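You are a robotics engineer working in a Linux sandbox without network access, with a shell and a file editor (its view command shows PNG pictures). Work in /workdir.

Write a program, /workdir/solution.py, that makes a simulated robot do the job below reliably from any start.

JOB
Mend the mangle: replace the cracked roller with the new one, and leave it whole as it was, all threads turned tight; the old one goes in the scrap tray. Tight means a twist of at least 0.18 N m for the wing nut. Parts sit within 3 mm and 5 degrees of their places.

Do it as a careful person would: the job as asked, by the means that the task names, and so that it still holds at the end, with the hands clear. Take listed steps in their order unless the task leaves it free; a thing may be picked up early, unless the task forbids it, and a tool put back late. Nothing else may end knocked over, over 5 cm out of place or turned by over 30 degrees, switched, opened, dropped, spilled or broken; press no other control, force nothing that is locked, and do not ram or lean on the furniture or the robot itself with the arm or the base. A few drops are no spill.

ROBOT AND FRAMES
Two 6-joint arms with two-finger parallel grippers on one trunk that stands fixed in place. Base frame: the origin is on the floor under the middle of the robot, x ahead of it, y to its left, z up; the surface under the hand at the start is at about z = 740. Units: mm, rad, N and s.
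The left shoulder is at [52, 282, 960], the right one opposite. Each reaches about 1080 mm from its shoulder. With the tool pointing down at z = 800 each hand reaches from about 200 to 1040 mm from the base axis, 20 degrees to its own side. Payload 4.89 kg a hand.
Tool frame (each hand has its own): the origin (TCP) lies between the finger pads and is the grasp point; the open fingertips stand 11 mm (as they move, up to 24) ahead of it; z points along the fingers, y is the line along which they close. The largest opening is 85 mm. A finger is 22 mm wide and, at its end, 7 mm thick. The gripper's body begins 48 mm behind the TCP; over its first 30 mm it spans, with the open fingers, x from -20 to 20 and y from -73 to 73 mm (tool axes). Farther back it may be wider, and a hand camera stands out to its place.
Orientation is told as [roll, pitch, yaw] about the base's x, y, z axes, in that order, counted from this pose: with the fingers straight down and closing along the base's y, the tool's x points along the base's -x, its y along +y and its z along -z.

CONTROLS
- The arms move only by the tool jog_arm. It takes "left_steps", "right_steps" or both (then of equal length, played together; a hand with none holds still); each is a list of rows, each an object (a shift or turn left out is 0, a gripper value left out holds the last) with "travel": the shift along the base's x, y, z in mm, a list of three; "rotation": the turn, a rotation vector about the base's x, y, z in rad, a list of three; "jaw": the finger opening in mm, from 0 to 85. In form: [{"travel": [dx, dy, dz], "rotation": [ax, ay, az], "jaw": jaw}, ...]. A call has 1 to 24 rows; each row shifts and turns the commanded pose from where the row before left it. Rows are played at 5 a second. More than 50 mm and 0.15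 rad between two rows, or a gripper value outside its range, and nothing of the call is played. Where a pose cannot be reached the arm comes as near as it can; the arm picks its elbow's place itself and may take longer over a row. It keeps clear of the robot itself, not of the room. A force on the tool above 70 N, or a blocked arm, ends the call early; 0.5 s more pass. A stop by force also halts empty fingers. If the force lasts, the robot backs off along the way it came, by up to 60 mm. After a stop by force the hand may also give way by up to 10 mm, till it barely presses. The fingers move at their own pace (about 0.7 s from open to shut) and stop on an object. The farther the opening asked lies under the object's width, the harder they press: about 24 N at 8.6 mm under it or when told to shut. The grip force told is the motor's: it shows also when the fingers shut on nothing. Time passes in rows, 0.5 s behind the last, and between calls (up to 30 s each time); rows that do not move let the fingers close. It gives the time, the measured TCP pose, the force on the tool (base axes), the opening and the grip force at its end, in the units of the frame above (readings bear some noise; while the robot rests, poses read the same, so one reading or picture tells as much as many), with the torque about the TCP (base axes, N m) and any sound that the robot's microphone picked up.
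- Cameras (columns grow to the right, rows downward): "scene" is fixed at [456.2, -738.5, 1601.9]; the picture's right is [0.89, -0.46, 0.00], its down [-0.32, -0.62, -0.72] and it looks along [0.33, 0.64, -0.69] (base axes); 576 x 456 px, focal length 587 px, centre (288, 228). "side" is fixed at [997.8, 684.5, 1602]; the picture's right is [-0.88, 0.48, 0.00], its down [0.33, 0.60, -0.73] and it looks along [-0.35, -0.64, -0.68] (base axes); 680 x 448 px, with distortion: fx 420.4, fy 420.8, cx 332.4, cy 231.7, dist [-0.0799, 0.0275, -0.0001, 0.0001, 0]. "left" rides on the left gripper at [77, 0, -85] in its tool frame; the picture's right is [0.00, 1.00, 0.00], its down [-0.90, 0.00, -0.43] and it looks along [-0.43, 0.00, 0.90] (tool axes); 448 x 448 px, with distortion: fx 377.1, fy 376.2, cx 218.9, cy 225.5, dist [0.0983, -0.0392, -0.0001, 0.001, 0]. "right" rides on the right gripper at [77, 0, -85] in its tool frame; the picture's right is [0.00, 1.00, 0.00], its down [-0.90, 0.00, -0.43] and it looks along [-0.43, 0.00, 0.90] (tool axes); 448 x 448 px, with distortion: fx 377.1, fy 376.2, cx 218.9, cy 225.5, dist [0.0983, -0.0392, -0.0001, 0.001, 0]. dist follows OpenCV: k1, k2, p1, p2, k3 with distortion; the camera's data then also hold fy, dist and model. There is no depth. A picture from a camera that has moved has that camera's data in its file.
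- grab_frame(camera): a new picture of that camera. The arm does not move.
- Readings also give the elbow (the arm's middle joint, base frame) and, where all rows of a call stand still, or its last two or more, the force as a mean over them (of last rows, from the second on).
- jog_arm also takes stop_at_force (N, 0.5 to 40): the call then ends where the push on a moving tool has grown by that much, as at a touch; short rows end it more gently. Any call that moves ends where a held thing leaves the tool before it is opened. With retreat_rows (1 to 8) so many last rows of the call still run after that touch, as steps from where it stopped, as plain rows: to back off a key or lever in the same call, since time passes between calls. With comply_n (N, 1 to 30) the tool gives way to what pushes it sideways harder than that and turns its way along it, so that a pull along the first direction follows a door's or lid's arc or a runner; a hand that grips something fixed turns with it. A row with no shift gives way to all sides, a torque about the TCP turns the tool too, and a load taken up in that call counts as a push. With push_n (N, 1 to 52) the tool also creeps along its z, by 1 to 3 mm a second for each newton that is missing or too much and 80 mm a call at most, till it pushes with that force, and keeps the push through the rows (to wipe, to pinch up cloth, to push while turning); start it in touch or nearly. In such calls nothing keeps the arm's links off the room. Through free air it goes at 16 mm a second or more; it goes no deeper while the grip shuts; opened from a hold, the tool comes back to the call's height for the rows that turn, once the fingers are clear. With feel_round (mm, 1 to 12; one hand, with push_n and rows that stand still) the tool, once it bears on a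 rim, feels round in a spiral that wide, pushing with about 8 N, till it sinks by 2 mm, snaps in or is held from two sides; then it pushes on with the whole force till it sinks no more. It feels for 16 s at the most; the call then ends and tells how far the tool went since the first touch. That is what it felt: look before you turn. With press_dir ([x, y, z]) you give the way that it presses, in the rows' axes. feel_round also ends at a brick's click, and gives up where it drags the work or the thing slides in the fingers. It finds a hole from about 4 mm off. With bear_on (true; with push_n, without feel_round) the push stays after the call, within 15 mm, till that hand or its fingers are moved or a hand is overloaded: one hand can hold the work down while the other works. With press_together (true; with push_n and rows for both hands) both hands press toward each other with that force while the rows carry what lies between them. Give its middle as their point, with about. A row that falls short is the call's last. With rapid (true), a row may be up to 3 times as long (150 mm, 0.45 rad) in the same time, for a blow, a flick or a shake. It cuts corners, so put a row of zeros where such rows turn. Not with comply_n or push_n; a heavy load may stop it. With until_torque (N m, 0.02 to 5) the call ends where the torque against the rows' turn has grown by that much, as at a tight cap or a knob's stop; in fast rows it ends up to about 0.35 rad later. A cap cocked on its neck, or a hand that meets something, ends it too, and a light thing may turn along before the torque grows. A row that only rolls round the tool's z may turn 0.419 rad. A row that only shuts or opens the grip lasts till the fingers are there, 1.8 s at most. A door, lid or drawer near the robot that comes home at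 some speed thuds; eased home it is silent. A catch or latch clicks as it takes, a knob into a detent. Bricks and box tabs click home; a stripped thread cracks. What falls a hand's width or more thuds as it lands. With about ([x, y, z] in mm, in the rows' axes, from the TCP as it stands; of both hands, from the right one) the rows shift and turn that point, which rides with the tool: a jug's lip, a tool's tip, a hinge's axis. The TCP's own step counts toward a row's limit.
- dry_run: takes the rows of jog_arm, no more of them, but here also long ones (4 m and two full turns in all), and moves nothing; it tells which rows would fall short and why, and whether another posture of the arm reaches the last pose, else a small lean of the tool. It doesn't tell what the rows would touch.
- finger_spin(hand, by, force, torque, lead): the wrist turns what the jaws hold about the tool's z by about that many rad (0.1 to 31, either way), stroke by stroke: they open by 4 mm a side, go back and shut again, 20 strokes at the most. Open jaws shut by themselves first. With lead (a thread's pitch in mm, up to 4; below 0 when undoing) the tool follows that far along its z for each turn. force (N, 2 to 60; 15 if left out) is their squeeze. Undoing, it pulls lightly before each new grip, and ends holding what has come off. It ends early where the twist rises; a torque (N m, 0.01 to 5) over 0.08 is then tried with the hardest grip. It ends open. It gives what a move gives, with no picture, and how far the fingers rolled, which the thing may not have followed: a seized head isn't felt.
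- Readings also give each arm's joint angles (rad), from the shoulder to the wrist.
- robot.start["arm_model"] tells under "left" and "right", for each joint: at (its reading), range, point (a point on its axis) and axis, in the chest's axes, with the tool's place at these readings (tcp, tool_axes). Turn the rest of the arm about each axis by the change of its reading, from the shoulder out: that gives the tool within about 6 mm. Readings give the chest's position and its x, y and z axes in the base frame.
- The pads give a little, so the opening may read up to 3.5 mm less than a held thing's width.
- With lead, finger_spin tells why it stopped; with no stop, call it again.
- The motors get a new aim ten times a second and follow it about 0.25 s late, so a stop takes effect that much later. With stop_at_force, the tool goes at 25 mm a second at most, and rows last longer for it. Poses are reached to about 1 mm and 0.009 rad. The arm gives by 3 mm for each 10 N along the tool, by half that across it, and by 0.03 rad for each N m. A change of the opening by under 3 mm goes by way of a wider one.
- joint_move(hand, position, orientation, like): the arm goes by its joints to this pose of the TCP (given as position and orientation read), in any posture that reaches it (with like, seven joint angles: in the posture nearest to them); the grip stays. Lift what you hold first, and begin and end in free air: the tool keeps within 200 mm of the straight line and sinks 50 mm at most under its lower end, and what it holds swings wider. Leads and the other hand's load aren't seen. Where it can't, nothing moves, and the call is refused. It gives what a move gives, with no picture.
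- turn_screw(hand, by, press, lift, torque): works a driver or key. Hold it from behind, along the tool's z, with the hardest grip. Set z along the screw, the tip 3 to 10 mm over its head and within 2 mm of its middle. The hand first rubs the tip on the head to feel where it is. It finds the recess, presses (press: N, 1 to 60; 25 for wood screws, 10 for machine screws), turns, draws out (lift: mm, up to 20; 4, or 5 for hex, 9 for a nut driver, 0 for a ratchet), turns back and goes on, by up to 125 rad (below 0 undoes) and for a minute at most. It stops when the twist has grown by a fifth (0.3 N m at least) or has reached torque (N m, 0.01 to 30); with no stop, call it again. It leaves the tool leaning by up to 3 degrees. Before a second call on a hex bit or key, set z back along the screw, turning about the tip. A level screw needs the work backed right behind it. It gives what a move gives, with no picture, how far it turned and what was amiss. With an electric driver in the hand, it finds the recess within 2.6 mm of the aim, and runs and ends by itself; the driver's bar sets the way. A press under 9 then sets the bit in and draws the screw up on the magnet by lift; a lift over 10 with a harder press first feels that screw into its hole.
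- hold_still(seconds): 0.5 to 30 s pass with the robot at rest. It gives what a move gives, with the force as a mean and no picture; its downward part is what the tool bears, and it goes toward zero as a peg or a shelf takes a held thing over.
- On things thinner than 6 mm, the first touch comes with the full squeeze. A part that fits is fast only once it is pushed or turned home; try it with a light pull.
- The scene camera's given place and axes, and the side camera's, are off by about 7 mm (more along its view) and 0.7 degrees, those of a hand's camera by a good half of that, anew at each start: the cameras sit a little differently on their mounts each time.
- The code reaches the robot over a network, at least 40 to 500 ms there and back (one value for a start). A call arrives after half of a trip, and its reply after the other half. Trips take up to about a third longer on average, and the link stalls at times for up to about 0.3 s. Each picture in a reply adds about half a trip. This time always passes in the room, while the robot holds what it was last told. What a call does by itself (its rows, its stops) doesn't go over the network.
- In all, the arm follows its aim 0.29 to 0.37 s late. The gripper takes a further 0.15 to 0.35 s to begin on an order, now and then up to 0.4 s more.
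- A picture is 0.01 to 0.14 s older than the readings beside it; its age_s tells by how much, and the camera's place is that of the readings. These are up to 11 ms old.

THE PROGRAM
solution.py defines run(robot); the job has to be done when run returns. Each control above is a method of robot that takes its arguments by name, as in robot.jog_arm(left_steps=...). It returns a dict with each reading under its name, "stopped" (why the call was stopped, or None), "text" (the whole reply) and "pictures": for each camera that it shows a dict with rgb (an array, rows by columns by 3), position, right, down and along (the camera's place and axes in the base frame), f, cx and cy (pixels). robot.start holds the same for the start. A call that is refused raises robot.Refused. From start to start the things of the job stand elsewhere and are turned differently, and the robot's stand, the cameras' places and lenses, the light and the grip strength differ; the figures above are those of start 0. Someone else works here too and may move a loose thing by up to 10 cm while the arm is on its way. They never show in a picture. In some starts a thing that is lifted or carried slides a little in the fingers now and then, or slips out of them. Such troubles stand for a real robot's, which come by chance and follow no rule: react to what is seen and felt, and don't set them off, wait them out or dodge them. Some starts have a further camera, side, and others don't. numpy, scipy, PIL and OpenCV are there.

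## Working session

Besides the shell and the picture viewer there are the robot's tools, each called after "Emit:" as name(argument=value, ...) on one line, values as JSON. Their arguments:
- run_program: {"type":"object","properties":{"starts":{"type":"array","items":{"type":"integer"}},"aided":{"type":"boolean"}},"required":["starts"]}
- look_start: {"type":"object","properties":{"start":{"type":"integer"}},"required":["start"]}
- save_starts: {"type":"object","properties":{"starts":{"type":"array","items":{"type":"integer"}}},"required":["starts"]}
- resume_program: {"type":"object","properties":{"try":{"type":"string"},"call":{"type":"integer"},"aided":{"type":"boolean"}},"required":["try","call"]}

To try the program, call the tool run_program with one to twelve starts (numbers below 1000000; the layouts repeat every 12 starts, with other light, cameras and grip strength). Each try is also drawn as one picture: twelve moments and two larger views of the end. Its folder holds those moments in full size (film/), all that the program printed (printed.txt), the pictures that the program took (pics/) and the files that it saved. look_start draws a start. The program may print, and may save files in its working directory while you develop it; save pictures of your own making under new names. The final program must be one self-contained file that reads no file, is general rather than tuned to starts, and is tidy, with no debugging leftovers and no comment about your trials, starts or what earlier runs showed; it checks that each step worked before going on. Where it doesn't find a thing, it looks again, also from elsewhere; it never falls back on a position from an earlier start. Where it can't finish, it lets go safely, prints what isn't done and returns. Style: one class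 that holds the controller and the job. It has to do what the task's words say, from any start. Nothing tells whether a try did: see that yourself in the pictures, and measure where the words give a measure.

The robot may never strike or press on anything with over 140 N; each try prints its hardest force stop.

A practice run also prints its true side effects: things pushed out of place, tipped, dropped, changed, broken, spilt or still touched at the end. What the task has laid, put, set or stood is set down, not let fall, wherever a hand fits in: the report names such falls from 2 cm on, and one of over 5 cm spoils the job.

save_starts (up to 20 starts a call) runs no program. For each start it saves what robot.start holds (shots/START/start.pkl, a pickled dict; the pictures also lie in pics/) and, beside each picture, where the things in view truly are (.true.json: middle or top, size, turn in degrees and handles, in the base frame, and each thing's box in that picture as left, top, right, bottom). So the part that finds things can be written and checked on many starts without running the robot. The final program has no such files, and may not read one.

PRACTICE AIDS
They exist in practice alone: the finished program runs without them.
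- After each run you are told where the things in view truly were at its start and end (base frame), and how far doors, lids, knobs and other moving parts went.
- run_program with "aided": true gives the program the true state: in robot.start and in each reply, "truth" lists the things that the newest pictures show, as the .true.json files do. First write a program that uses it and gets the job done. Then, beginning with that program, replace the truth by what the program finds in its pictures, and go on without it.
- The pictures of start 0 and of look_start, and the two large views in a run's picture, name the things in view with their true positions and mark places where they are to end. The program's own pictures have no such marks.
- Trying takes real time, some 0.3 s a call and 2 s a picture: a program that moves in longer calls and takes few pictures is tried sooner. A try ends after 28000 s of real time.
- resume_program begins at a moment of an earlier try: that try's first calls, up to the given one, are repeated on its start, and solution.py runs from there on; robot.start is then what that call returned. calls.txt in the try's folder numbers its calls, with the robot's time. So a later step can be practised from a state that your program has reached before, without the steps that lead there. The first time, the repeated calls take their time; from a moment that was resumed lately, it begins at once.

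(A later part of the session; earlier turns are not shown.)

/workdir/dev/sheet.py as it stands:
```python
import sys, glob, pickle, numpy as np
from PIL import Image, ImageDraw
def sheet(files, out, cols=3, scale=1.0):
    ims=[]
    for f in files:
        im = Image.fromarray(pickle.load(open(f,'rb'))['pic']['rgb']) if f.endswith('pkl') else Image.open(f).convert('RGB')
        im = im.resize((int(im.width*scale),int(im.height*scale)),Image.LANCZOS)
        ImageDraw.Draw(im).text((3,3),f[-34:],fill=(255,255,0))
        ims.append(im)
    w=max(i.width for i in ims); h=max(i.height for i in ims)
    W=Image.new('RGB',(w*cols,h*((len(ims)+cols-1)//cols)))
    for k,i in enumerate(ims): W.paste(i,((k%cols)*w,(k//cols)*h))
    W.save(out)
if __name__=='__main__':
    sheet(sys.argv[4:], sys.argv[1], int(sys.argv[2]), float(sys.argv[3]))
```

View /workdir/tmp/a.png

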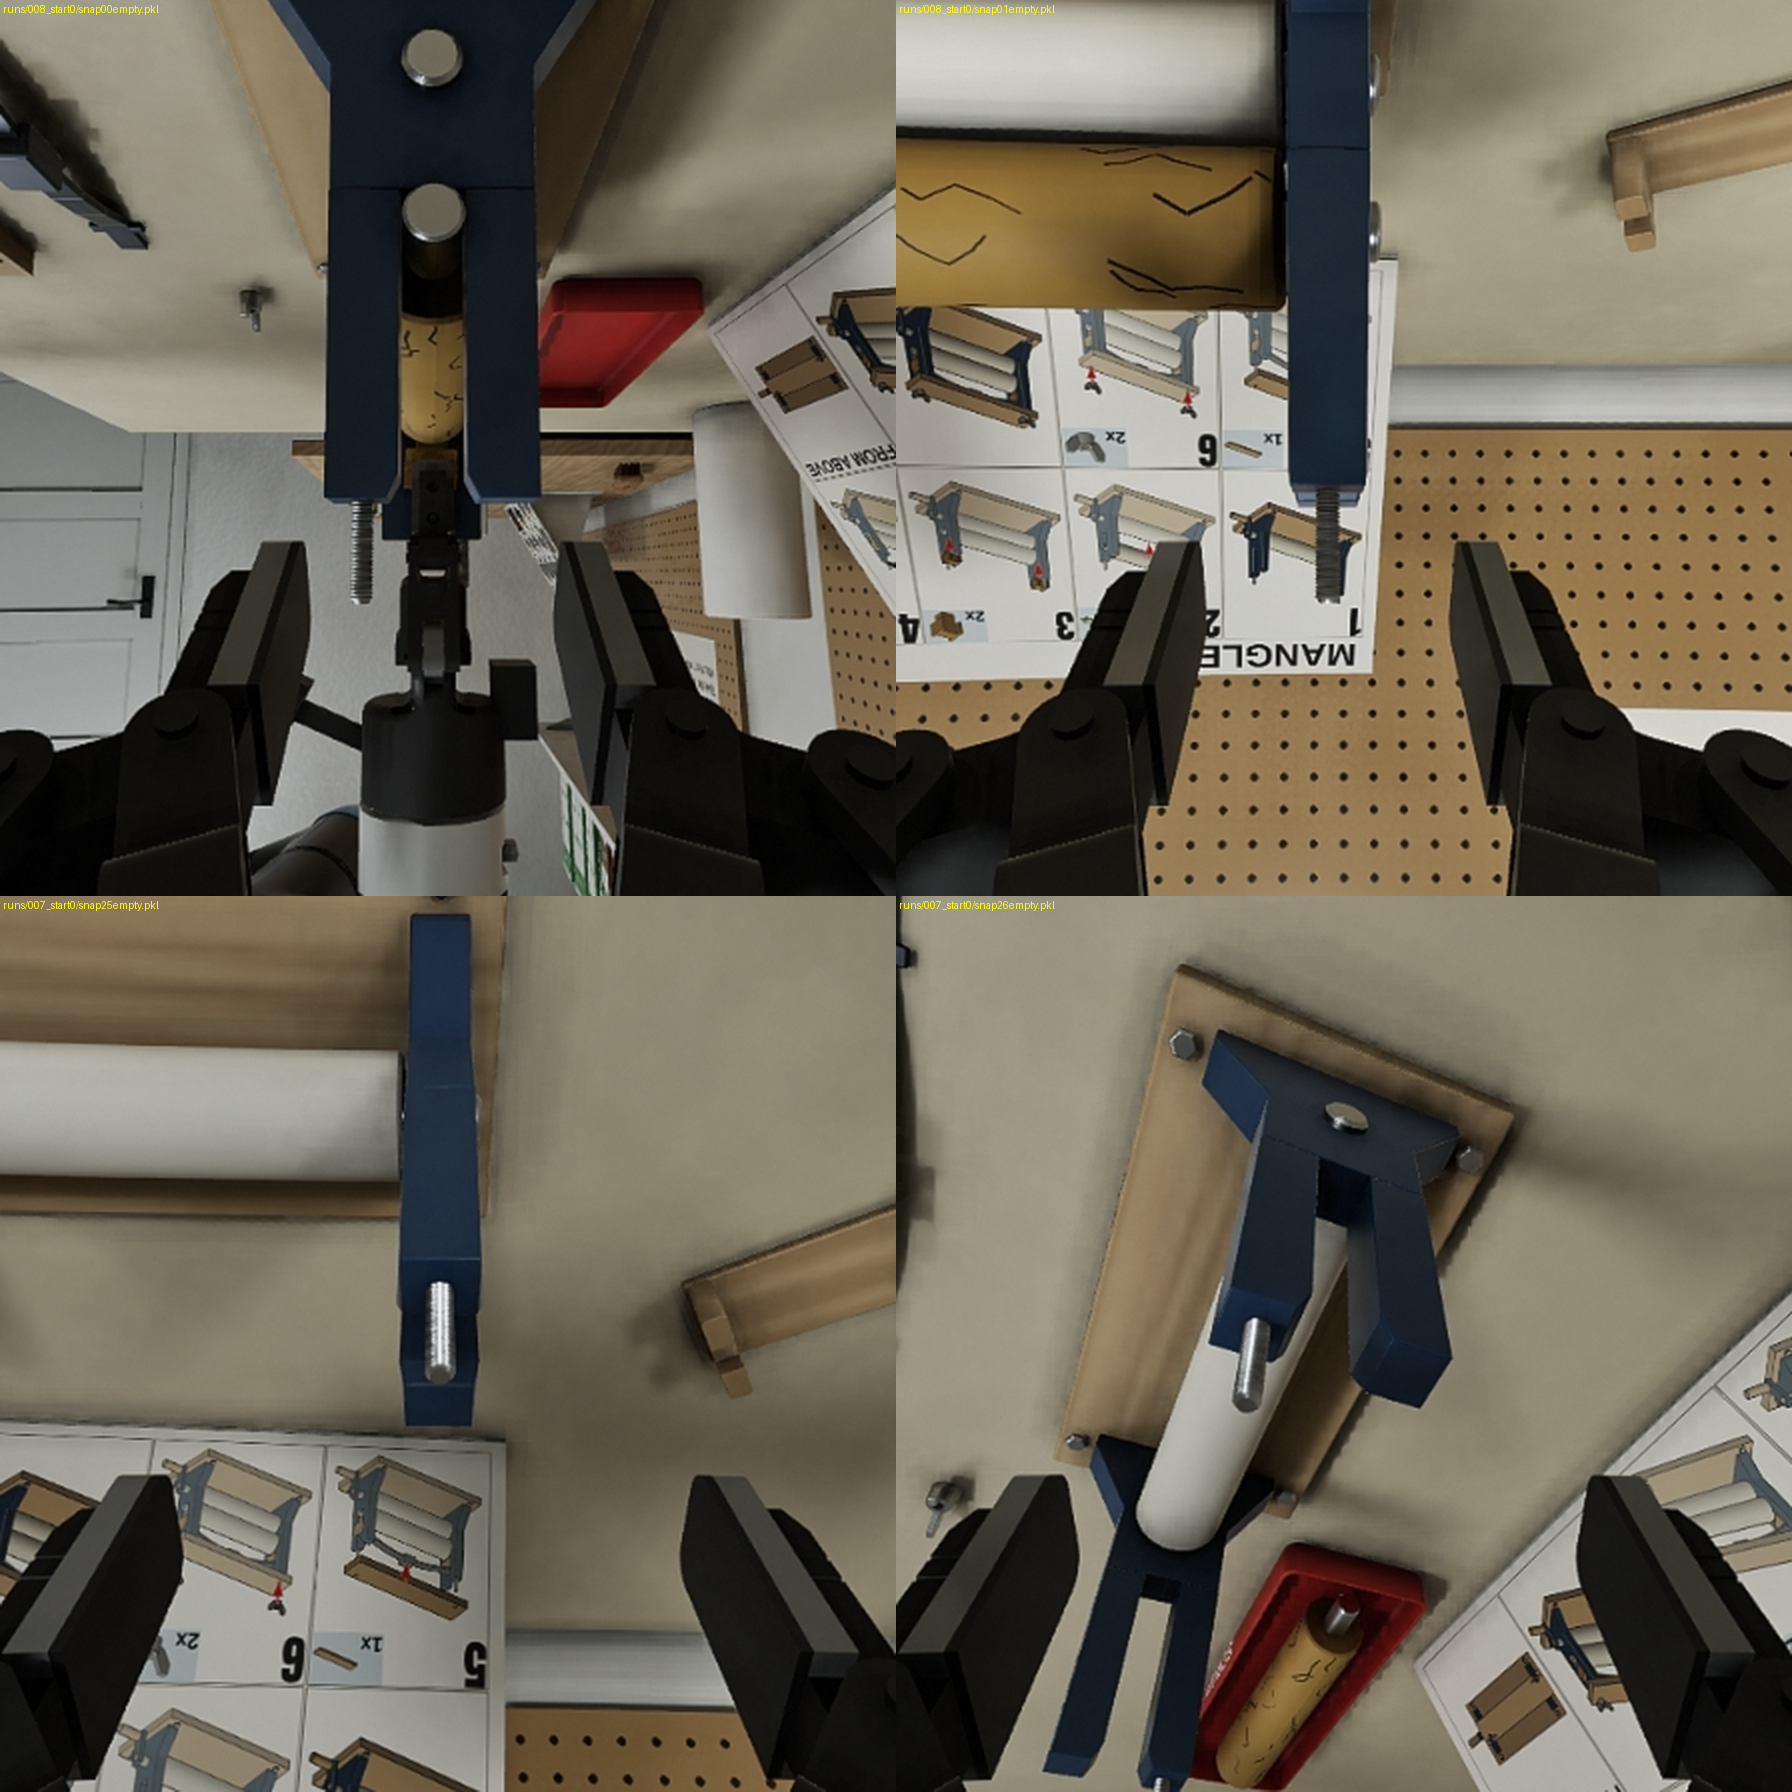

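```bash
cd /workdir; cat > dev/crop.py <<'E'
import sys, pickle, numpy as np, cv2, glob
from PIL import Image
def proj(pic,P):
    d=np.array(P)-pic['position']; z=d@pic['along']
    return pic['cx']+pic['f']*(d@pic['right'])/z, pic['cy']+pic['f']*(d@pic['down'])/z, z
ims=[]
for f in sorted(glob.glob('runs/008_start0/snap0[2-8]*.pkl')):
    d=pickle.load(open(f,'rb')); pic=d['pic']
    P=(540,199,759) if 'block' in f else (620,201,751)
    u,v,z=proj(pic,P); r=30*377/z
    ims.append(Image.fromarray(pic['rgb']).crop((int(u-r),int(v-r),int(u+r),int(v+r))).resize((400,400),Image.BICUBIC).rotate(180))
W=Image.new('RGB',(1600,800))
for k,i in enumerate(ims): W.paste(i,(k%4*400,k//4*400))
W.save('tmp/a.png')
print({k:(v if k!='rgb' else v.shape) for k,v in pic.items()})
E
python dev/crop.py; python dev/sheet.py tmp/b.png 2 2 runs/008_start0/snap09*.pkl runs/008_start0/snap1[013]*.pkl
```

```text
{'position': array([618.9, 201.8, 930.7]), 'right': array([-0.001 ,  1.    ,  0.0011]), 'down': array([1.    , 0.001 , 0.0049]), 'along': array([ 0.0049,  0.0011, -1.    ]), 'f': 377.1, 'cx': 218.9, 'cy': 225.5, 'fy': 376.2, 'dist': array([ 0.0983, -0.0392, -0.0001,  0.001 ,  0.    ]), 'model': 'radial', 'age_s': 0.016, 'rgb': (448, 448, 3)}
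```

View /workdir/tmp/a.png

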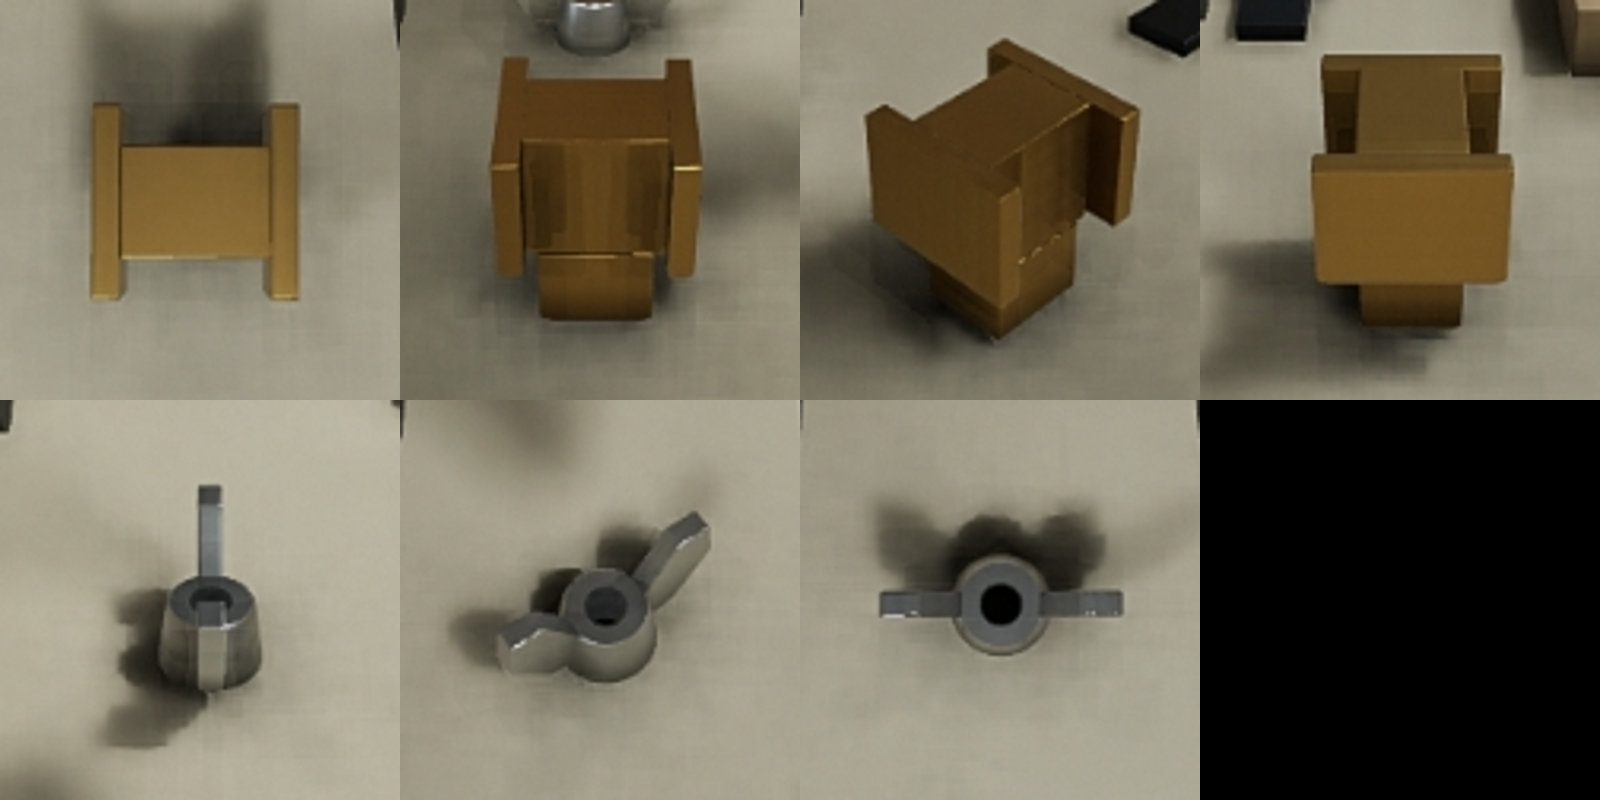

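View /workdir/tmp/b.png

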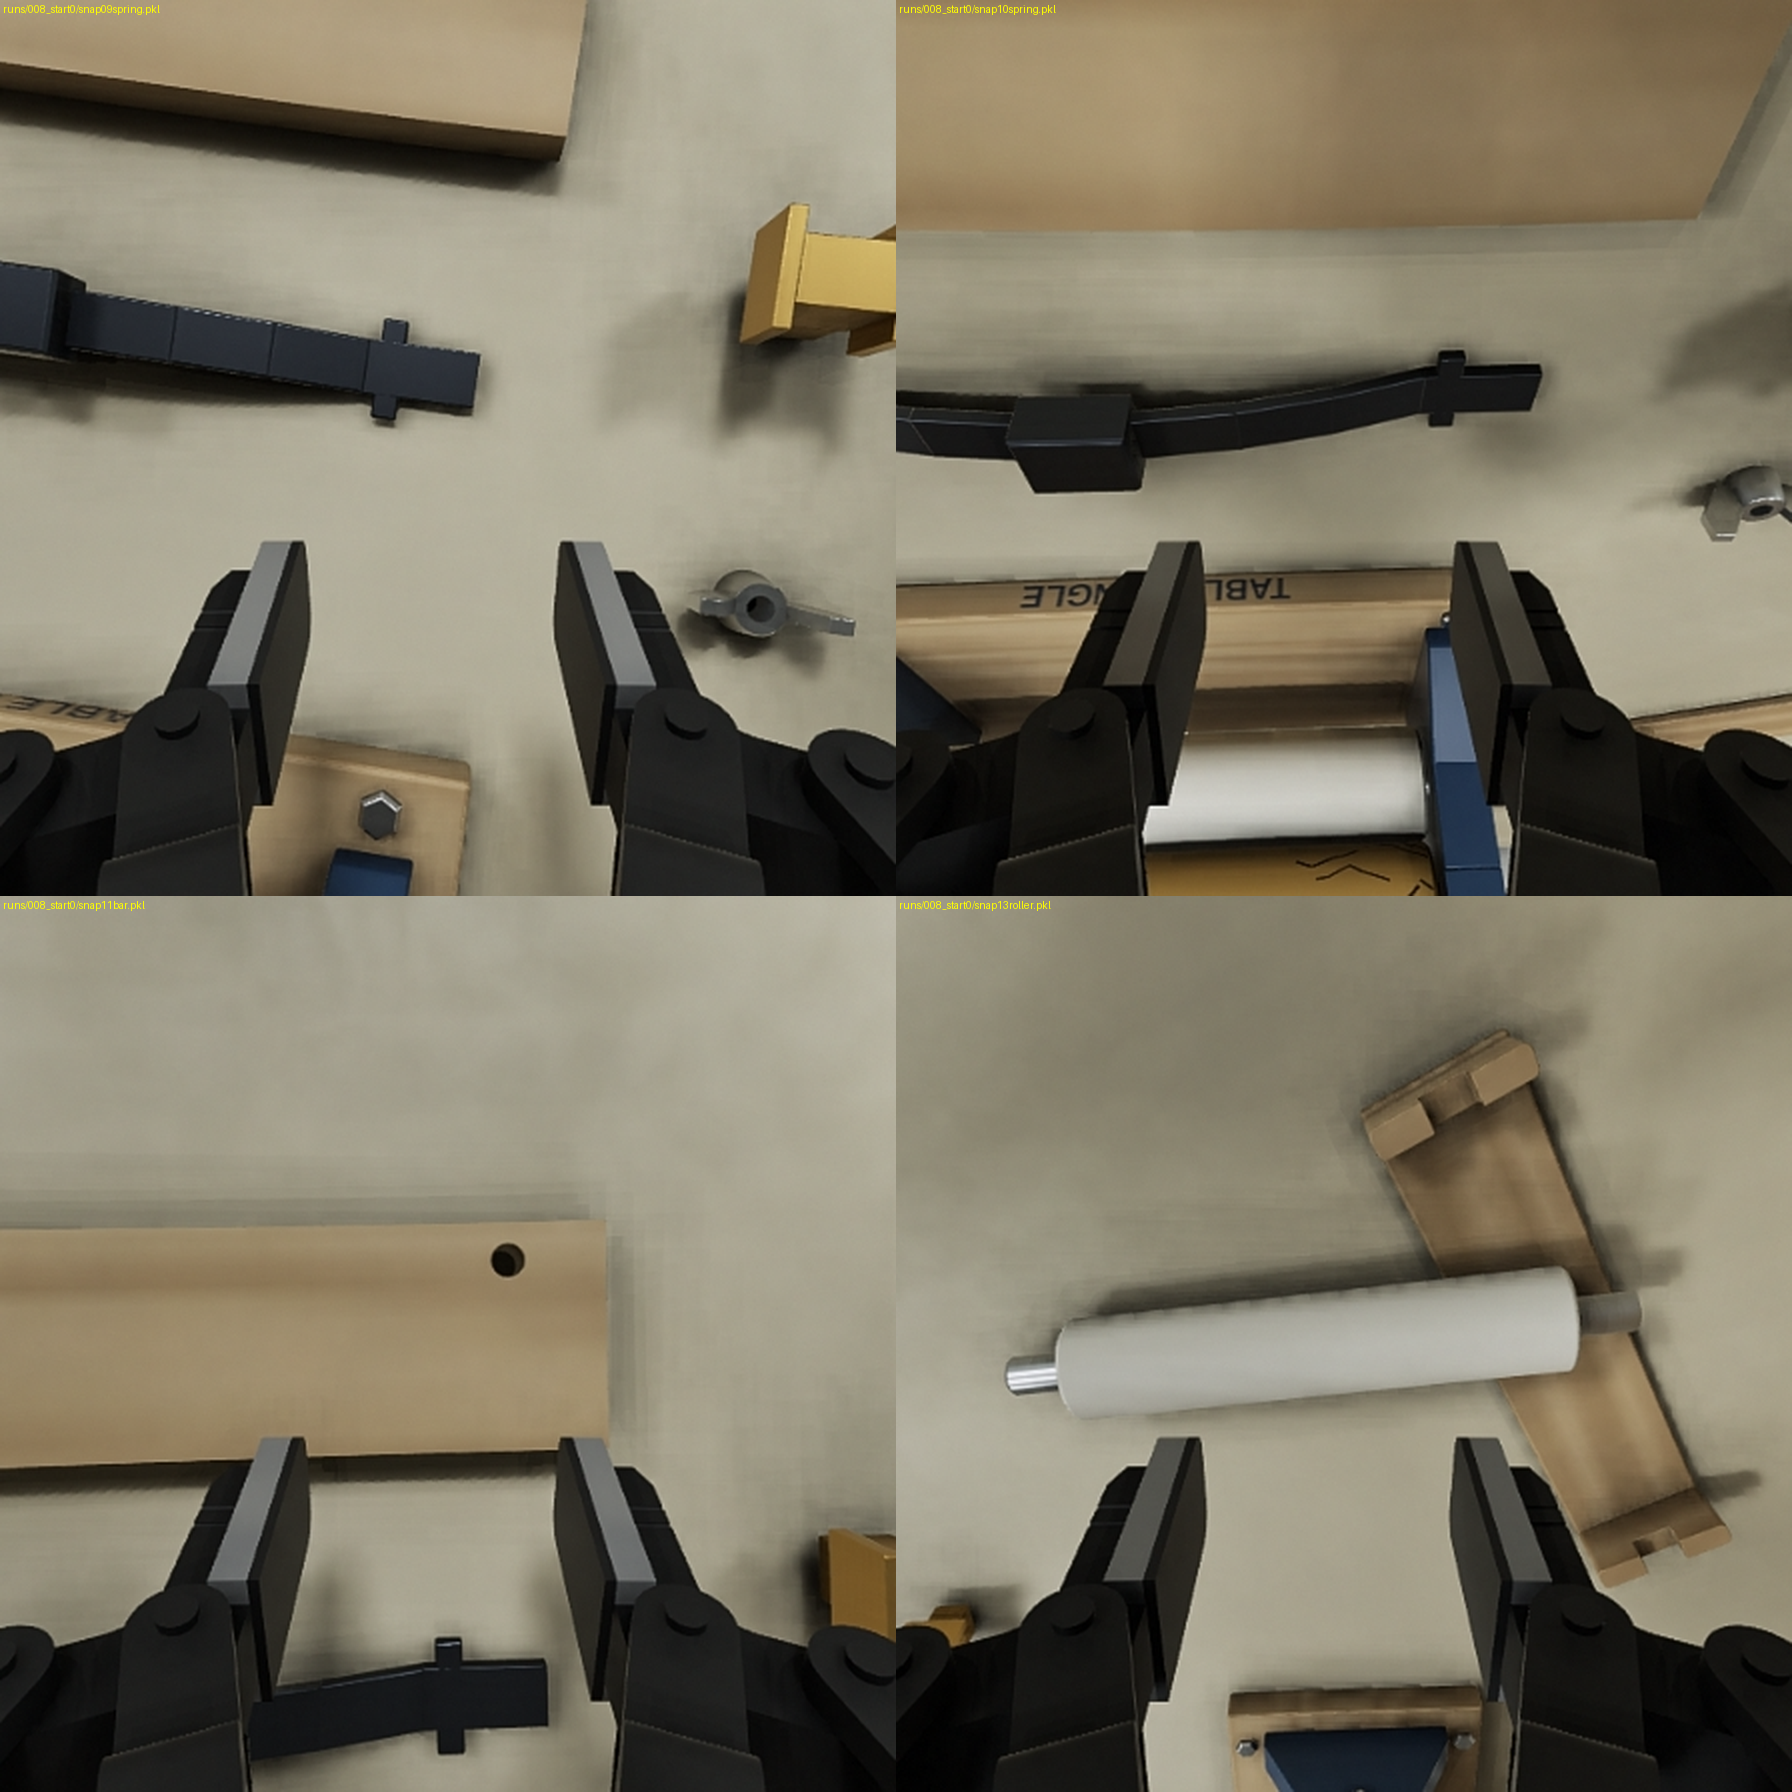

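```bash
cd /workdir; python - <<'E'
import glob,sys
sys.path.insert(0,'dev')
from sheet import sheet
fs=[]
for s in (4,5,7,8,9,11,12,16,17,19,20,0):
    f=sorted(glob.glob(f'runs/014_start{s}/snap*find.pkl'))
    import pickle
    f=[x for x in f if pickle.load(open(x,'rb'))['cam']!='scene']
    fs+= [f[0],f[2]]
sheet(fs,'tmp/a.png',6,0.7)
import pickle
for s in range(12):
    d=pickle.load(open(f'shots/{s}/start.pkl','rb'))
    print(s,[(c,p['f'],p['cx'],p['cy'],p['rgb'].shape[:2]) for c,p in d['pictures'].items() if c!='side'])
print(d['arm_model']['left'])
E
```

```text
0 [('scene', 586.7, 288.0, 228.0, (456, 576)), ('right', 377.1, 218.9, 225.5, (448, 448)), ('left', 377.1, 218.9, 225.5, (448, 448))]
1 [('scene', 498.8, 288.0, 228.0, (456, 576)), ('right', 377.1, 218.9, 225.5, (448, 448)), ('left', 377.1, 218.9, 225.5, (448, 448))]
2 [('scene', 477.5, 288.0, 228.0, (456, 576)), ('right', 377.1, 218.9, 225.5, (448, 448)), ('left', 377.1, 218.9, 225.5, (448, 448))]
3 [('scene', 626.4, 288.0, 228.0, (456, 576)), ('right', 377.1, 218.9, 225.5, (448, 448)), ('left', 377.1, 218.9, 225.5, (448, 448))]
4 [('scene', 571.3, 288.0, 228.0, (456, 576)), ('right', 377.1, 218.9, 225.5, (448, 448)), ('left', 377.1, 218.9, 225.5, (448, 448))]
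5 [('scene', 545.3, 288.0, 228.0, (456, 576)), ('right', 377.1, 218.9, 225.5, (448, 448)), ('left', 377.1, 218.9, 225.5, (448, 448))]
6 [('scene', 478.8, 288.0, 228.0, (456, 576)), ('right', 377.1, 218.9, 225.5, (448, 448)), ('left', 377.1, 218.9, 225.5, (448, 448))]
7 [('scene', 626.4, 288.0, 228.0, (456, 576)), ('right', 377.1, 218.9, 225.5, (448, 448)), ('left', 377.1, 218.9, 225.5, (448, 448))]
8 [('scene', 626.4, 288.0, 228.0, (456, 576)), ('right', 377.1, 218.9, 225.5, (448, 448)), ('left', 377.1, 218.9, 225.5, (448, 448))]
9 [('scene', 626.4, 288.0, 228.0, (456, 576)), ('right', 377.1, 218.9, 225.5, (448, 448)), ('left', 377.1, 218.9, 225.5, (448, 448))]
10 [('scene', 542.6, 288.0, 228.0, (456, 576)), ('right', 377.1, 218.9, 225.5, (448, 448)), ('left', 377.1, 218.9, 225.5, (448, 448))]
11 [('scene', 575.2, 288.0, 228.0, (456, 576)), ('right', 377.1, 218.9, 225.5, (448, 448)), ('left', 377.1, 218.9, 225.5, (448, 448))]
{'at': [0.04328, 0.11589, 0.0, 1.37968, 1.49592, 1.57045, 0.04363], 'range': [[-2.96706, 2.96706], [-1.65806, 1.95477], [0.0, 0.0], [0.03491, 2.86234], [-1.15192, 4.76475], [-2.96706, 2.96706], [-3.05433, 3.05433]], 'point': [[60.0, 420.0, 0.0], [54.0, 282.1, 0.0], [54.0, 282.1, 0.0], [108.8, 410.9, 422.2], [499.3, 393.9, 451.6], [493.8, 267.1, 451.6], [593.7, 262.7, 351.6]], 'axis': [[0.0, 0.0, -1.0], [0.0433, 0.9991, 0.0], [0.0, 0.0, 0.0], [0.0433, 0.9991, 0.0], [-0.0433, -0.9991, 0.0], [0.9991, -0.0433, 0.0003], [-0.0003, 0.0003, 1.0]], 'slides': [False, False, False, False, False, False, False], 'tcp': [593.8, 262.6, 209.6], 'tool_axes': [[-1.0, -0.0002, -0.0003], [-0.0002, 1.0, -0.0003], [0.0003, -0.0003, -1.0]]}
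```

View /workdir/tmp/a.png

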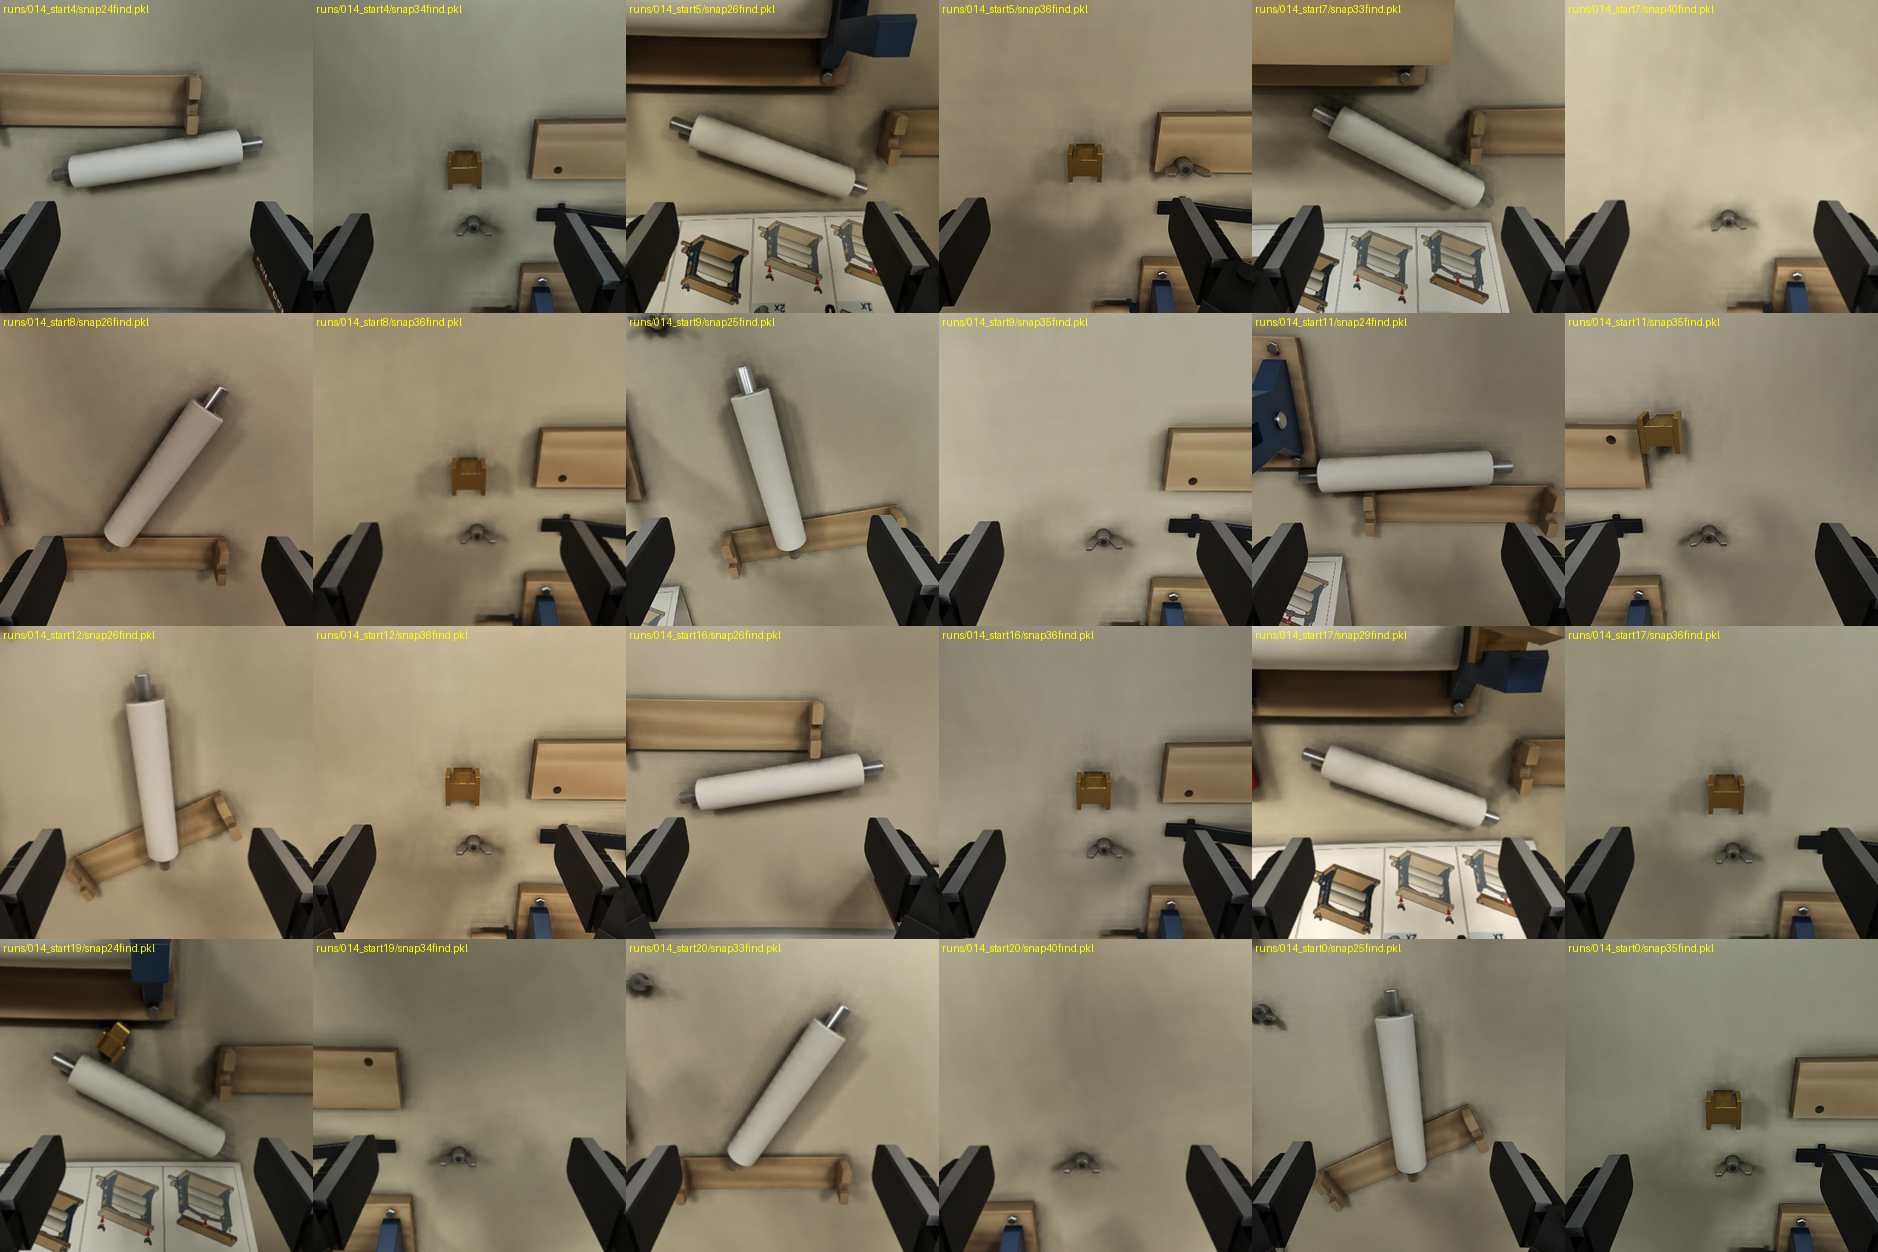

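```bash
cd /workdir; mkdir -p src; cat > src/a_geom.py <<'E'
"""Mend the mangle: swap the cracked roller for the new one and put all back together.

Every thing is a union of convex pieces of known size. Things are found by matching their
outlines in the hand cameras' pictures, and the same shapes keep the hands from hitting them.
Poses are 4x4 matrices in the base frame; units are mm, rad, N and N m.
"""
from functools import lru_cache
from itertools import product
from types import SimpleNamespace

import cv2
import numpy as np
from scipy.spatial import ConvexHull
from scipy.spatial.transform import Rotation

PI = np.pi
X, Y, Z = np.eye(3)
BOTH = (1, -1)


# ---------------------------------------------------------------- poses

def shift(vector):
    pose = np.eye(4)
    pose[:3, 3] = vector
    return pose


def turn(rotation_vector):
    pose = np.eye(4)
    pose[:3, :3] = cv2.Rodrigues(np.asarray(rotation_vector, float))[0]
    return pose


def inverse(pose):
    return np.linalg.inv(pose)


def place_of(pose):
    return pose[:3, 3].copy()


def transform(pose, points):
    return np.asarray(points) @ pose[:3, :3].T + pose[:3, 3]


def length(vector):
    return np.linalg.norm(vector, axis=-1)


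def unit(vector):
    return vector / (np.linalg.norm(vector, axis=-1, keepdims=True) + 1e-9)


def rotation_between(start, end):
    return Rotation.from_matrix(end[:3, :3] @ start[:3, :3].T).as_rotvec()


def angle_between(a, b):
    return np.arccos(np.clip(unit(a) @ unit(b), -1, 1))


def swing(a, b):
    """The rotation vector that takes direction a to direction b the shortest way."""
    return unit(np.cross(a, b)) * angle_between(a, b)


# ---------------------------------------------------------------- shapes

def box(xs, ys, zs):
    return np.array(list(product(xs, ys, zs)), float)


def rod(axis, centre, *rings, sides=20):
    """A round piece along a main axis; each ring is (place along the axis, radius)."""
    angles = np.arange(sides) * 2 * PI / sides
    circle = np.outer(np.cos(angles), np.roll(axis, 1)) + np.outer(np.sin(angles), np.roll(axis, 2))
    return np.vstack([centre + along * axis + radius * circle for along, radius in rings])


def hull(*pieces):
    return np.vstack(pieces)


def pair(*pieces):
    """The pieces, and their copies half a turn round the z axis."""
    return [piece * (side, side, 1) for piece in pieces for side in BOTH]


def depths(shape, points):
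    """How far each point lies outside the shape; below zero inside it."""
    heights = points @ shape.planes[:, :3].T + shape.planes[:, 3]
    return np.maximum.reduceat(heights, shape.firsts, axis=1).min(axis=1)


def solid(pieces, spacing):
    """Convex pieces as planes, points along their edges and spots on their faces."""
    planes, edges, spots = [], [], []
    for corners in pieces:
        body = ConvexHull(corners)
        normals = body.equations[:, :3]
        planes.append(np.unique(body.equations.round(5), axis=0))
        for face, triangle in enumerate(corners[body.simplices]):
            area = length(np.cross(*(triangle[1:] - triangle[0]))) / 2
            for k in range(int(area / (2 * spacing) ** 2 + face * 0.618 % 1)):
                u, v = np.sqrt((k * 0.755 + 0.45) % 1), (k * 0.570 + 0.5) % 1
                spots.append(((1 - u, u * v, u - u * v) @ triangle, normals[face]))
            for corner, other in enumerate(body.neighbors[face]):
                if other > face and normals[face] @ normals[other] < 0.9999:
                    a, b = np.delete(triangle, corner, axis=0)
                    count = max(1, round(length(b - a) / spacing))
                    edges += [(a + (b - a) * (k + 0.5) / count, unit(b - a), normals[face], normals[other])
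                              for k in range(count)]
    shape = SimpleNamespace(planes=np.vstack(planes), corners=np.vstack(pieces),
                            firsts=np.cumsum([0] + [len(p) for p in planes[:-1]]))
    edges, spots = np.array(edges), np.array(spots)
    for a, b in ((2, 3), (3, 2)):
        edges = edges[depths(shape, edges[:, 0] + 0.3 * edges[:, a] - 0.1 * edges[:, b]) > 0]
    shape.spots = spots[depths(shape, spots[:, 0] + 0.3 * spots[:, 1]) > 0]
    shape.points, shape.tangents, shape.normals = edges[:, 0], edges[:, 1], edges[:, 2:]
    shape.sharp = (edges[:, 2] * edges[:, 3]).sum(axis=1) < 0.75
    shape.radius = length(shape.corners).max()
    return shape


def hidden(shape, points, eye):
    """Which of the points the shape hides from the eye, all in the shape's frame."""
    result = np.zeros(len(points), bool)
    near = length(np.cross(eye, unit(points - eye))) < shape.radius
    if near.any():
        at_point = (points[near] @ shape.planes[:, :3].T + shape.planes[:, 3] + 0.1).astype(np.float32)
        slope = (shape.planes[:, :3] @ eye + shape.planes[:, 3]).astype(np.float32) - at_point
        crossing = -at_point / np.where(slope == 0, 1e-6, slope)
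        enter = np.maximum.reduceat(np.where(slope < 0, crossing, 0), shape.firsts, axis=1)
        leave = np.minimum.reduceat(np.where(slope < 0, 1, crossing), shape.firsts, axis=1)
        result[near] = (np.maximum(enter, 0) < np.minimum(leave, 1)).any(axis=1)
    return result


def gap(shape, pose, other, other_pose):
    """About how far two shapes are apart; below zero where they overlap."""
    nearest = 60.0
    for a, b, relative in ((shape, other, inverse(other_pose) @ pose), (other, shape, inverse(pose) @ other_pose)):
        points = transform(relative, a.points)
        close = ((points > b.corners.min(axis=0) - 30) & (points < b.corners.max(axis=0) + 30)).all(axis=1)
        if close.any():
            nearest = min(nearest, depths(b, points[close]).min())
    return nearest


def lowest(shape, pose):
    return transform(pose, shape.corners)[:, 2].min()

E
cat > src/c_vis.py <<'E'

# ---------------------------------------------------------------- pictures

def camera_pose(picture):
    pose = shift(picture["position"])
    pose[:3, :3] = np.column_stack([picture["right"], picture["down"], picture["along"]])
    return pose


def make_view(picture, pose, table_colour, screens):
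    """A picture as brightness and two tints, with the bare table at (1, 0, 0).

    Screens are the (shape, pose) of what stood in the way only while it was taken."""
    balanced = cv2.GaussianBlur(picture["rgb"].astype(np.float32), (0, 0), 0.7) / table_colour
    mix = np.array([[1 / 3, 1 / 3, 1 / 3], [1, -1, 0], [0.5, 0.5, -1]])
    return SimpleNamespace(image=(balanced @ mix.T).astype(np.float32), pose=pose, screens=screens,
                           focal=np.array([picture["f"], picture.get("fy", picture["f"])]),
                           centre=np.array([picture["cx"], picture["cy"]]) - 0.5,
                           lens=picture.get("dist", np.zeros(5)))


def project(view, points):
    local = (points - view.pose[:3, 3]) @ view.pose[:3, :3]
    flat = np.clip(local[..., :2] / np.maximum(local[..., 2:], 1), -1, 1)
    x, y = flat[..., 0], flat[..., 1]
    k1, k2, p1, p2, k3 = view.lens
    r2 = x * x + y * y
    scale = 1 + r2 * (k1 + r2 * (k2 + r2 * k3)) + 2 * (p1 * y + p2 * x)
    return np.stack([x * scale + p2 * r2, y * scale + p1 * r2], axis=-1) * view.focal + view.centre


def in_frame(view, pixels):
    return ((pixels > 3) & (pixels < np.array(view.image.shape[1::-1]) - 4)).all(axis=-1)


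def sample(image, pixels):
    return cv2.remap(image, pixels.astype(np.float32), None, cv2.INTER_LINEAR, borderMode=cv2.BORDER_REPLICATE)


def in_sight(view, points, screens):
    seen = in_frame(view, project(view, points))
    for shape, pose in view.screens + screens:
        back = inverse(pose)
        seen[seen] = ~hidden(shape, transform(back, points[seen]), transform(back, place_of(view.pose)))
    return seen


def outline(shape, pose, eye, creases):
    """Points and tangents of the shape's contour as seen from the eye, with or without its creases."""
    eye = transform(inverse(pose), eye)
    facing = np.einsum("nkj,nj->nk", shape.normals, eye - shape.points) > 0
    keep = (facing[:, 0] != facing[:, 1]) | (facing[:, 0] & shape.sharp & creases)
    keep[keep] = ~hidden(shape, shape.points[keep], eye)
    return transform(pose, shape.points[keep]), shape.tangents[keep] @ pose[:3, :3].T


def face_spots(shape, pose, eye):
    eye = transform(inverse(pose), eye)
    facing = (shape.spots[:, 1] * unit(eye - shape.spots[:, 0])).sum(axis=1) > 0.3
    return transform(pose, shape.spots[facing, 0])


def edge_offsets(view, points, tangents, reach):
    """Look across each edge point for the picture's edge, up to reach pixels away.

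    Gives its offset in pixels, its weight from 0 to 1, and the offset that a shift of 1 mm causes."""
    pixels = project(view, points)
    per_mm = project(view, points[:, None] + np.eye(3)) - pixels[:, None]
    along = unit(np.einsum("nj,njk->nk", tangents, per_mm))
    across = along[:, ::-1] * (1, -1)
    steps = np.arange(-reach - 4, reach + 5)
    line = pixels[:, None] + steps[:, None] * across[:, None]
    profile = sum(sample(view.image, line + side * along[:, None]) for side in (-1, 0, 1)) / 3
    rise = (profile[:, 2:] - profile[:, :-2]) * TINT_GAIN
    slope = length(rise)
    crisp = np.minimum(slope[:, 3:-3], length(rise[:, 3:-3] - (rise[:, :-6] + rise[:, 6:]) / 2))
    before, here, after = slope[:, 2:-4], slope[:, 3:-3], slope[:, 4:-2]
    weight = crisp ** 2 / (crisp ** 2 + FAINT_EDGE ** 2) * (here > before) * (here >= after)
    offset = steps[4:-4] + np.clip((after - before) / (2 * np.maximum(2 * here - before - after, 1e-6)), -1, 1)
    merit = weight * crisp ** 0.3 * np.exp(-(offset / reach) ** 2)
    best = np.arange(len(points)), merit.argmax(axis=1)
    return offset[best], weight[best], np.einsum("njk,nk->nj", per_mm, across)


def twist_rows(frame, points, gradients):
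    """How the edge offsets change as the points shift and turn with the frame, in its own axes."""
    return np.hstack([gradients @ frame[:3, :3], np.cross(points - frame[:3, 3], gradients) @ frame[:3, :3]])


def twist_between(start, end):
    return np.concatenate([place_of(end) - place_of(start), rotation_between(start, end)]).reshape(2, 3).dot(
        start[:3, :3]).ravel()


def twisted(pose, twist):
    return pose @ shift(twist[:3]) @ turn(twist[3:])

E
cat > dev/dims.py <<'E'
import sys, glob, pickle
exec(open('/workdir/src/a_geom.py').read())
TINT_GAIN=np.array([1,2.,2.],np.float32); FAINT_EDGE=0.06
exec(open('/workdir/src/c_vis.py').read())
from PIL import Image, ImageDraw
R0=np.diag([-1.,1,-1])
def tool(s,h):
    T=shift(s[h+'_position']); T[:3,:3]=Rotation.from_euler('xyz',s[h+'_orientation']).as_matrix()@R0; return T
@lru_cache(None)
def gripper(opening):
    h=opening/2; tip=np.interp(opening,(16,28,42,54,70,85),(24.1,23.6,22.1,20.3,16.5,11))
    return solid(pair(box((-11.5,11.5),(h,h+7.5),(tip,tip-39)),
        hull(box((-9,9),(h+7,h+13),(tip-16,)),box((-9,9),(h+7,h+19),(tip-39,))),
        hull(box((-20,20),(h+3,h+20),(tip-39,)),box((-20,20),(h+3,h+37),(tip-50,tip-60)),box((-20,20),(5,68),(-80,))))
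        +[box((-20,20),(-40,40),(-48,-80)),rod(Z,0,(-70,39),(-200,42),sides=12),box((35,70),(-25,25),(-80,-130))],6)
def load(f,mount=None):
    d=pickle.load(open(f,'rb')); pic=d['pic']; h=d['cam']
    if h not in('left','right'): return None
    T=tool(d['s'],h); rgb=pic['rgb']
    v=make_view(pic,camera_pose(pic),np.array([160,152,130.]),[(gripper(round(d['s'][k+'_opening'])),tool(d['s'],k)) for k in('left','right')])
    v.tool=T; v.hand=h; v.rgb=rgb; v.truth=d.get('truth'); v.s=d['s']; v.name=f; v.given=camera_pose(pic); v.pic=pic
    if mount: v.pose=T@mount[h]
    return v
def draw(v,things,scale=2,crop=None,grip=False,size=None):
    im=Image.fromarray(v.rgb).resize((448*scale,448*scale),Image.BICUBIC); dr=ImageDraw.Draw(im)
    for i,(s,T) in enumerate(things+(v.screens if grip else [])):
        p,t=outline(s,T,place_of(v.pose),True)
        k=in_sight(v,p,[x for x in things if x[1] is not T or x[0] is not s])
        for u in (project(v,p[k])+.5)*scale: dr.rectangle([u[0]-.5,u[1]-.5,u[0]+.5,u[1]+.5],fill=[(0,255,0),(255,0,255),(0,255,255),(255,40,40)][i%4])
    if crop is not None:
        c=(project(v,np.array(crop[0],float))+.5)*scale; r=crop[1]*377/length(place_of(v.pose)-crop[0])*scale
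        im=im.crop((int(c[0]-r),int(c[1]-r),int(c[0]+r),int(c[1]+r)))
    if size: im=im.resize((size,size),Image.BICUBIC)
    return im
def save(ims,cols,out='/workdir/tmp/a.png'):
    w=max(i.width for i in ims); h=max(i.height for i in ims)
    W=Image.new('RGB',(w*cols,h*((len(ims)+cols-1)//cols)))
    for k,i in enumerate(ims): W.paste(i,((k%cols)*w,(k//cols)*h))
    W.save(out)
S=lambda a:(-a,a)
def frame(bx=70,by=134,bz=16,fx=48,fz=32,nz=66,ux=27,y0=102,y1=122,sx=8.5,sz=95,top=175,cz=168,cx=13,cy=2,st=200,lz=60,lr=21,ly=100):
    return [box(S(bx),S(by),(0,bz)),rod(Y,lz*Z,(-ly,lr),(ly,lr),sides=28)]+pair(
        hull(box(S(fx),(y0,y1),(bz,fz)),box(S(ux),(y0,y1),(nz,))),box(S(ux),(y0,y1),(nz,sz)),
        *[hull(box((k*sx,k*ux),(y0,y1),(sz,cz)),box((k*cx,k*ux),(y0+cy,y1-cy),(top,))) for k in BOTH],
        rod(Z,np.array([-18,112,0]),(top,3),(st,3),sides=10))
def roller(r=21,y=100,ar=8,ay=126): return [rod(Y,0,(-y,r),(y,r),sides=28),rod(Y,0,(-ay,ar),(ay,ar),sides=14)]
def bar(x=27,y=135,z=8,hr=3.8): return [box(S(x),S(y),S(z))]+pair(rod(Z,np.array([-18,112,0]),(-z-.2,hr),(z+.2,hr),sides=10))
def block(x=14,y=14.6,fy=10.6,cx=8,fz=-7,top=19,ty=10): return [box(S(cx),S(fy),(fz,top)),box(S(cx),S(ty),(-19,fz))]+pair(box(S(x),(fy,y),(fz,top)))
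def nut(r0=8.5,r1=6.5,h=2,w=1.8,a=-7,b=1,c=8.5,d=16.5,e=12,f=15,hr=3.1):
    return [rod(Z,0,(-11,r0),(h,r1),sides=24),rod(Z,0,(-11.2,hr),(h+.2,hr),sides=12)]+pair(np.array([(x,y,z) for x in S(w) for y,z in ((6,a),(f,b),(19,c),(d,11),(e,11),(6,h))]))
def spring(w=7.5,cx=11,cy=17,cz=1,t=4,l0=95,l1=101,lx=14,e=121,k=92,mid=9):
    ys=np.linspace(0,k,5); zs=mid-(mid+11)*(ys/k)**2
    return [box(S(cx),S(cy),(cz,13))]+pair(box(S(w),(k,e),(-13,-13+t)),box(S(lx),(l0,l1),(-13,-13+t)),
        *[hull(*[box(S(w),(ys[j],),(zs[j]-t/2,zs[j]+t/2)) for j in (i,i+1)]) for i in range(4)])
E
cat > dev/t1.py <<'E'
exec(open('/workdir/dev/dims.py').read())
import time; t=time.time()
M=shift([744,0,740]); F=solid(frame(),5); print(time.time()-t,len(F.points),len(F.planes),len(F.spots))
vs=[load(f) for f in ['runs/008_start0/snap00empty.pkl','runs/007_start0/snap26empty.pkl','runs/014_start0/snap10grip.pkl','runs/014_start0/snap00cal.pkl']]
for v in vs: print(np.round(inverse(v.tool)@v.given,4)[:3].tolist())
save([draw(v,[(F,M)],grip=True) for v in vs],2)
E
python dev/t1.py
```

```text
0.10680317878723145 2160 124 1693
[[0.0005, -0.9023, -0.4312, 78.5606], [1.0, 0.0004, 0.0005, -0.4131], [-0.0004, -0.4313, 0.9023, -85.0096]]
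[[0.001, -0.9026, -0.4305, 78.3681], [1.0, 0.0013, -0.0007, -0.117], [0.0012, -0.4305, 0.9025, -83.8286]]
[[-0.0, -0.9031, -0.4296, 75.7687], [1.0, -0.0002, 0.0005, 0.4633], [-0.0005, -0.4296, 0.9031, -83.2037]]
[[-0.0004, -0.903, -0.4296, 77.2], [1.0, -0.0001, -0.0007, 1.1], [0.0006, -0.4296, 0.903, -83.2]]
```

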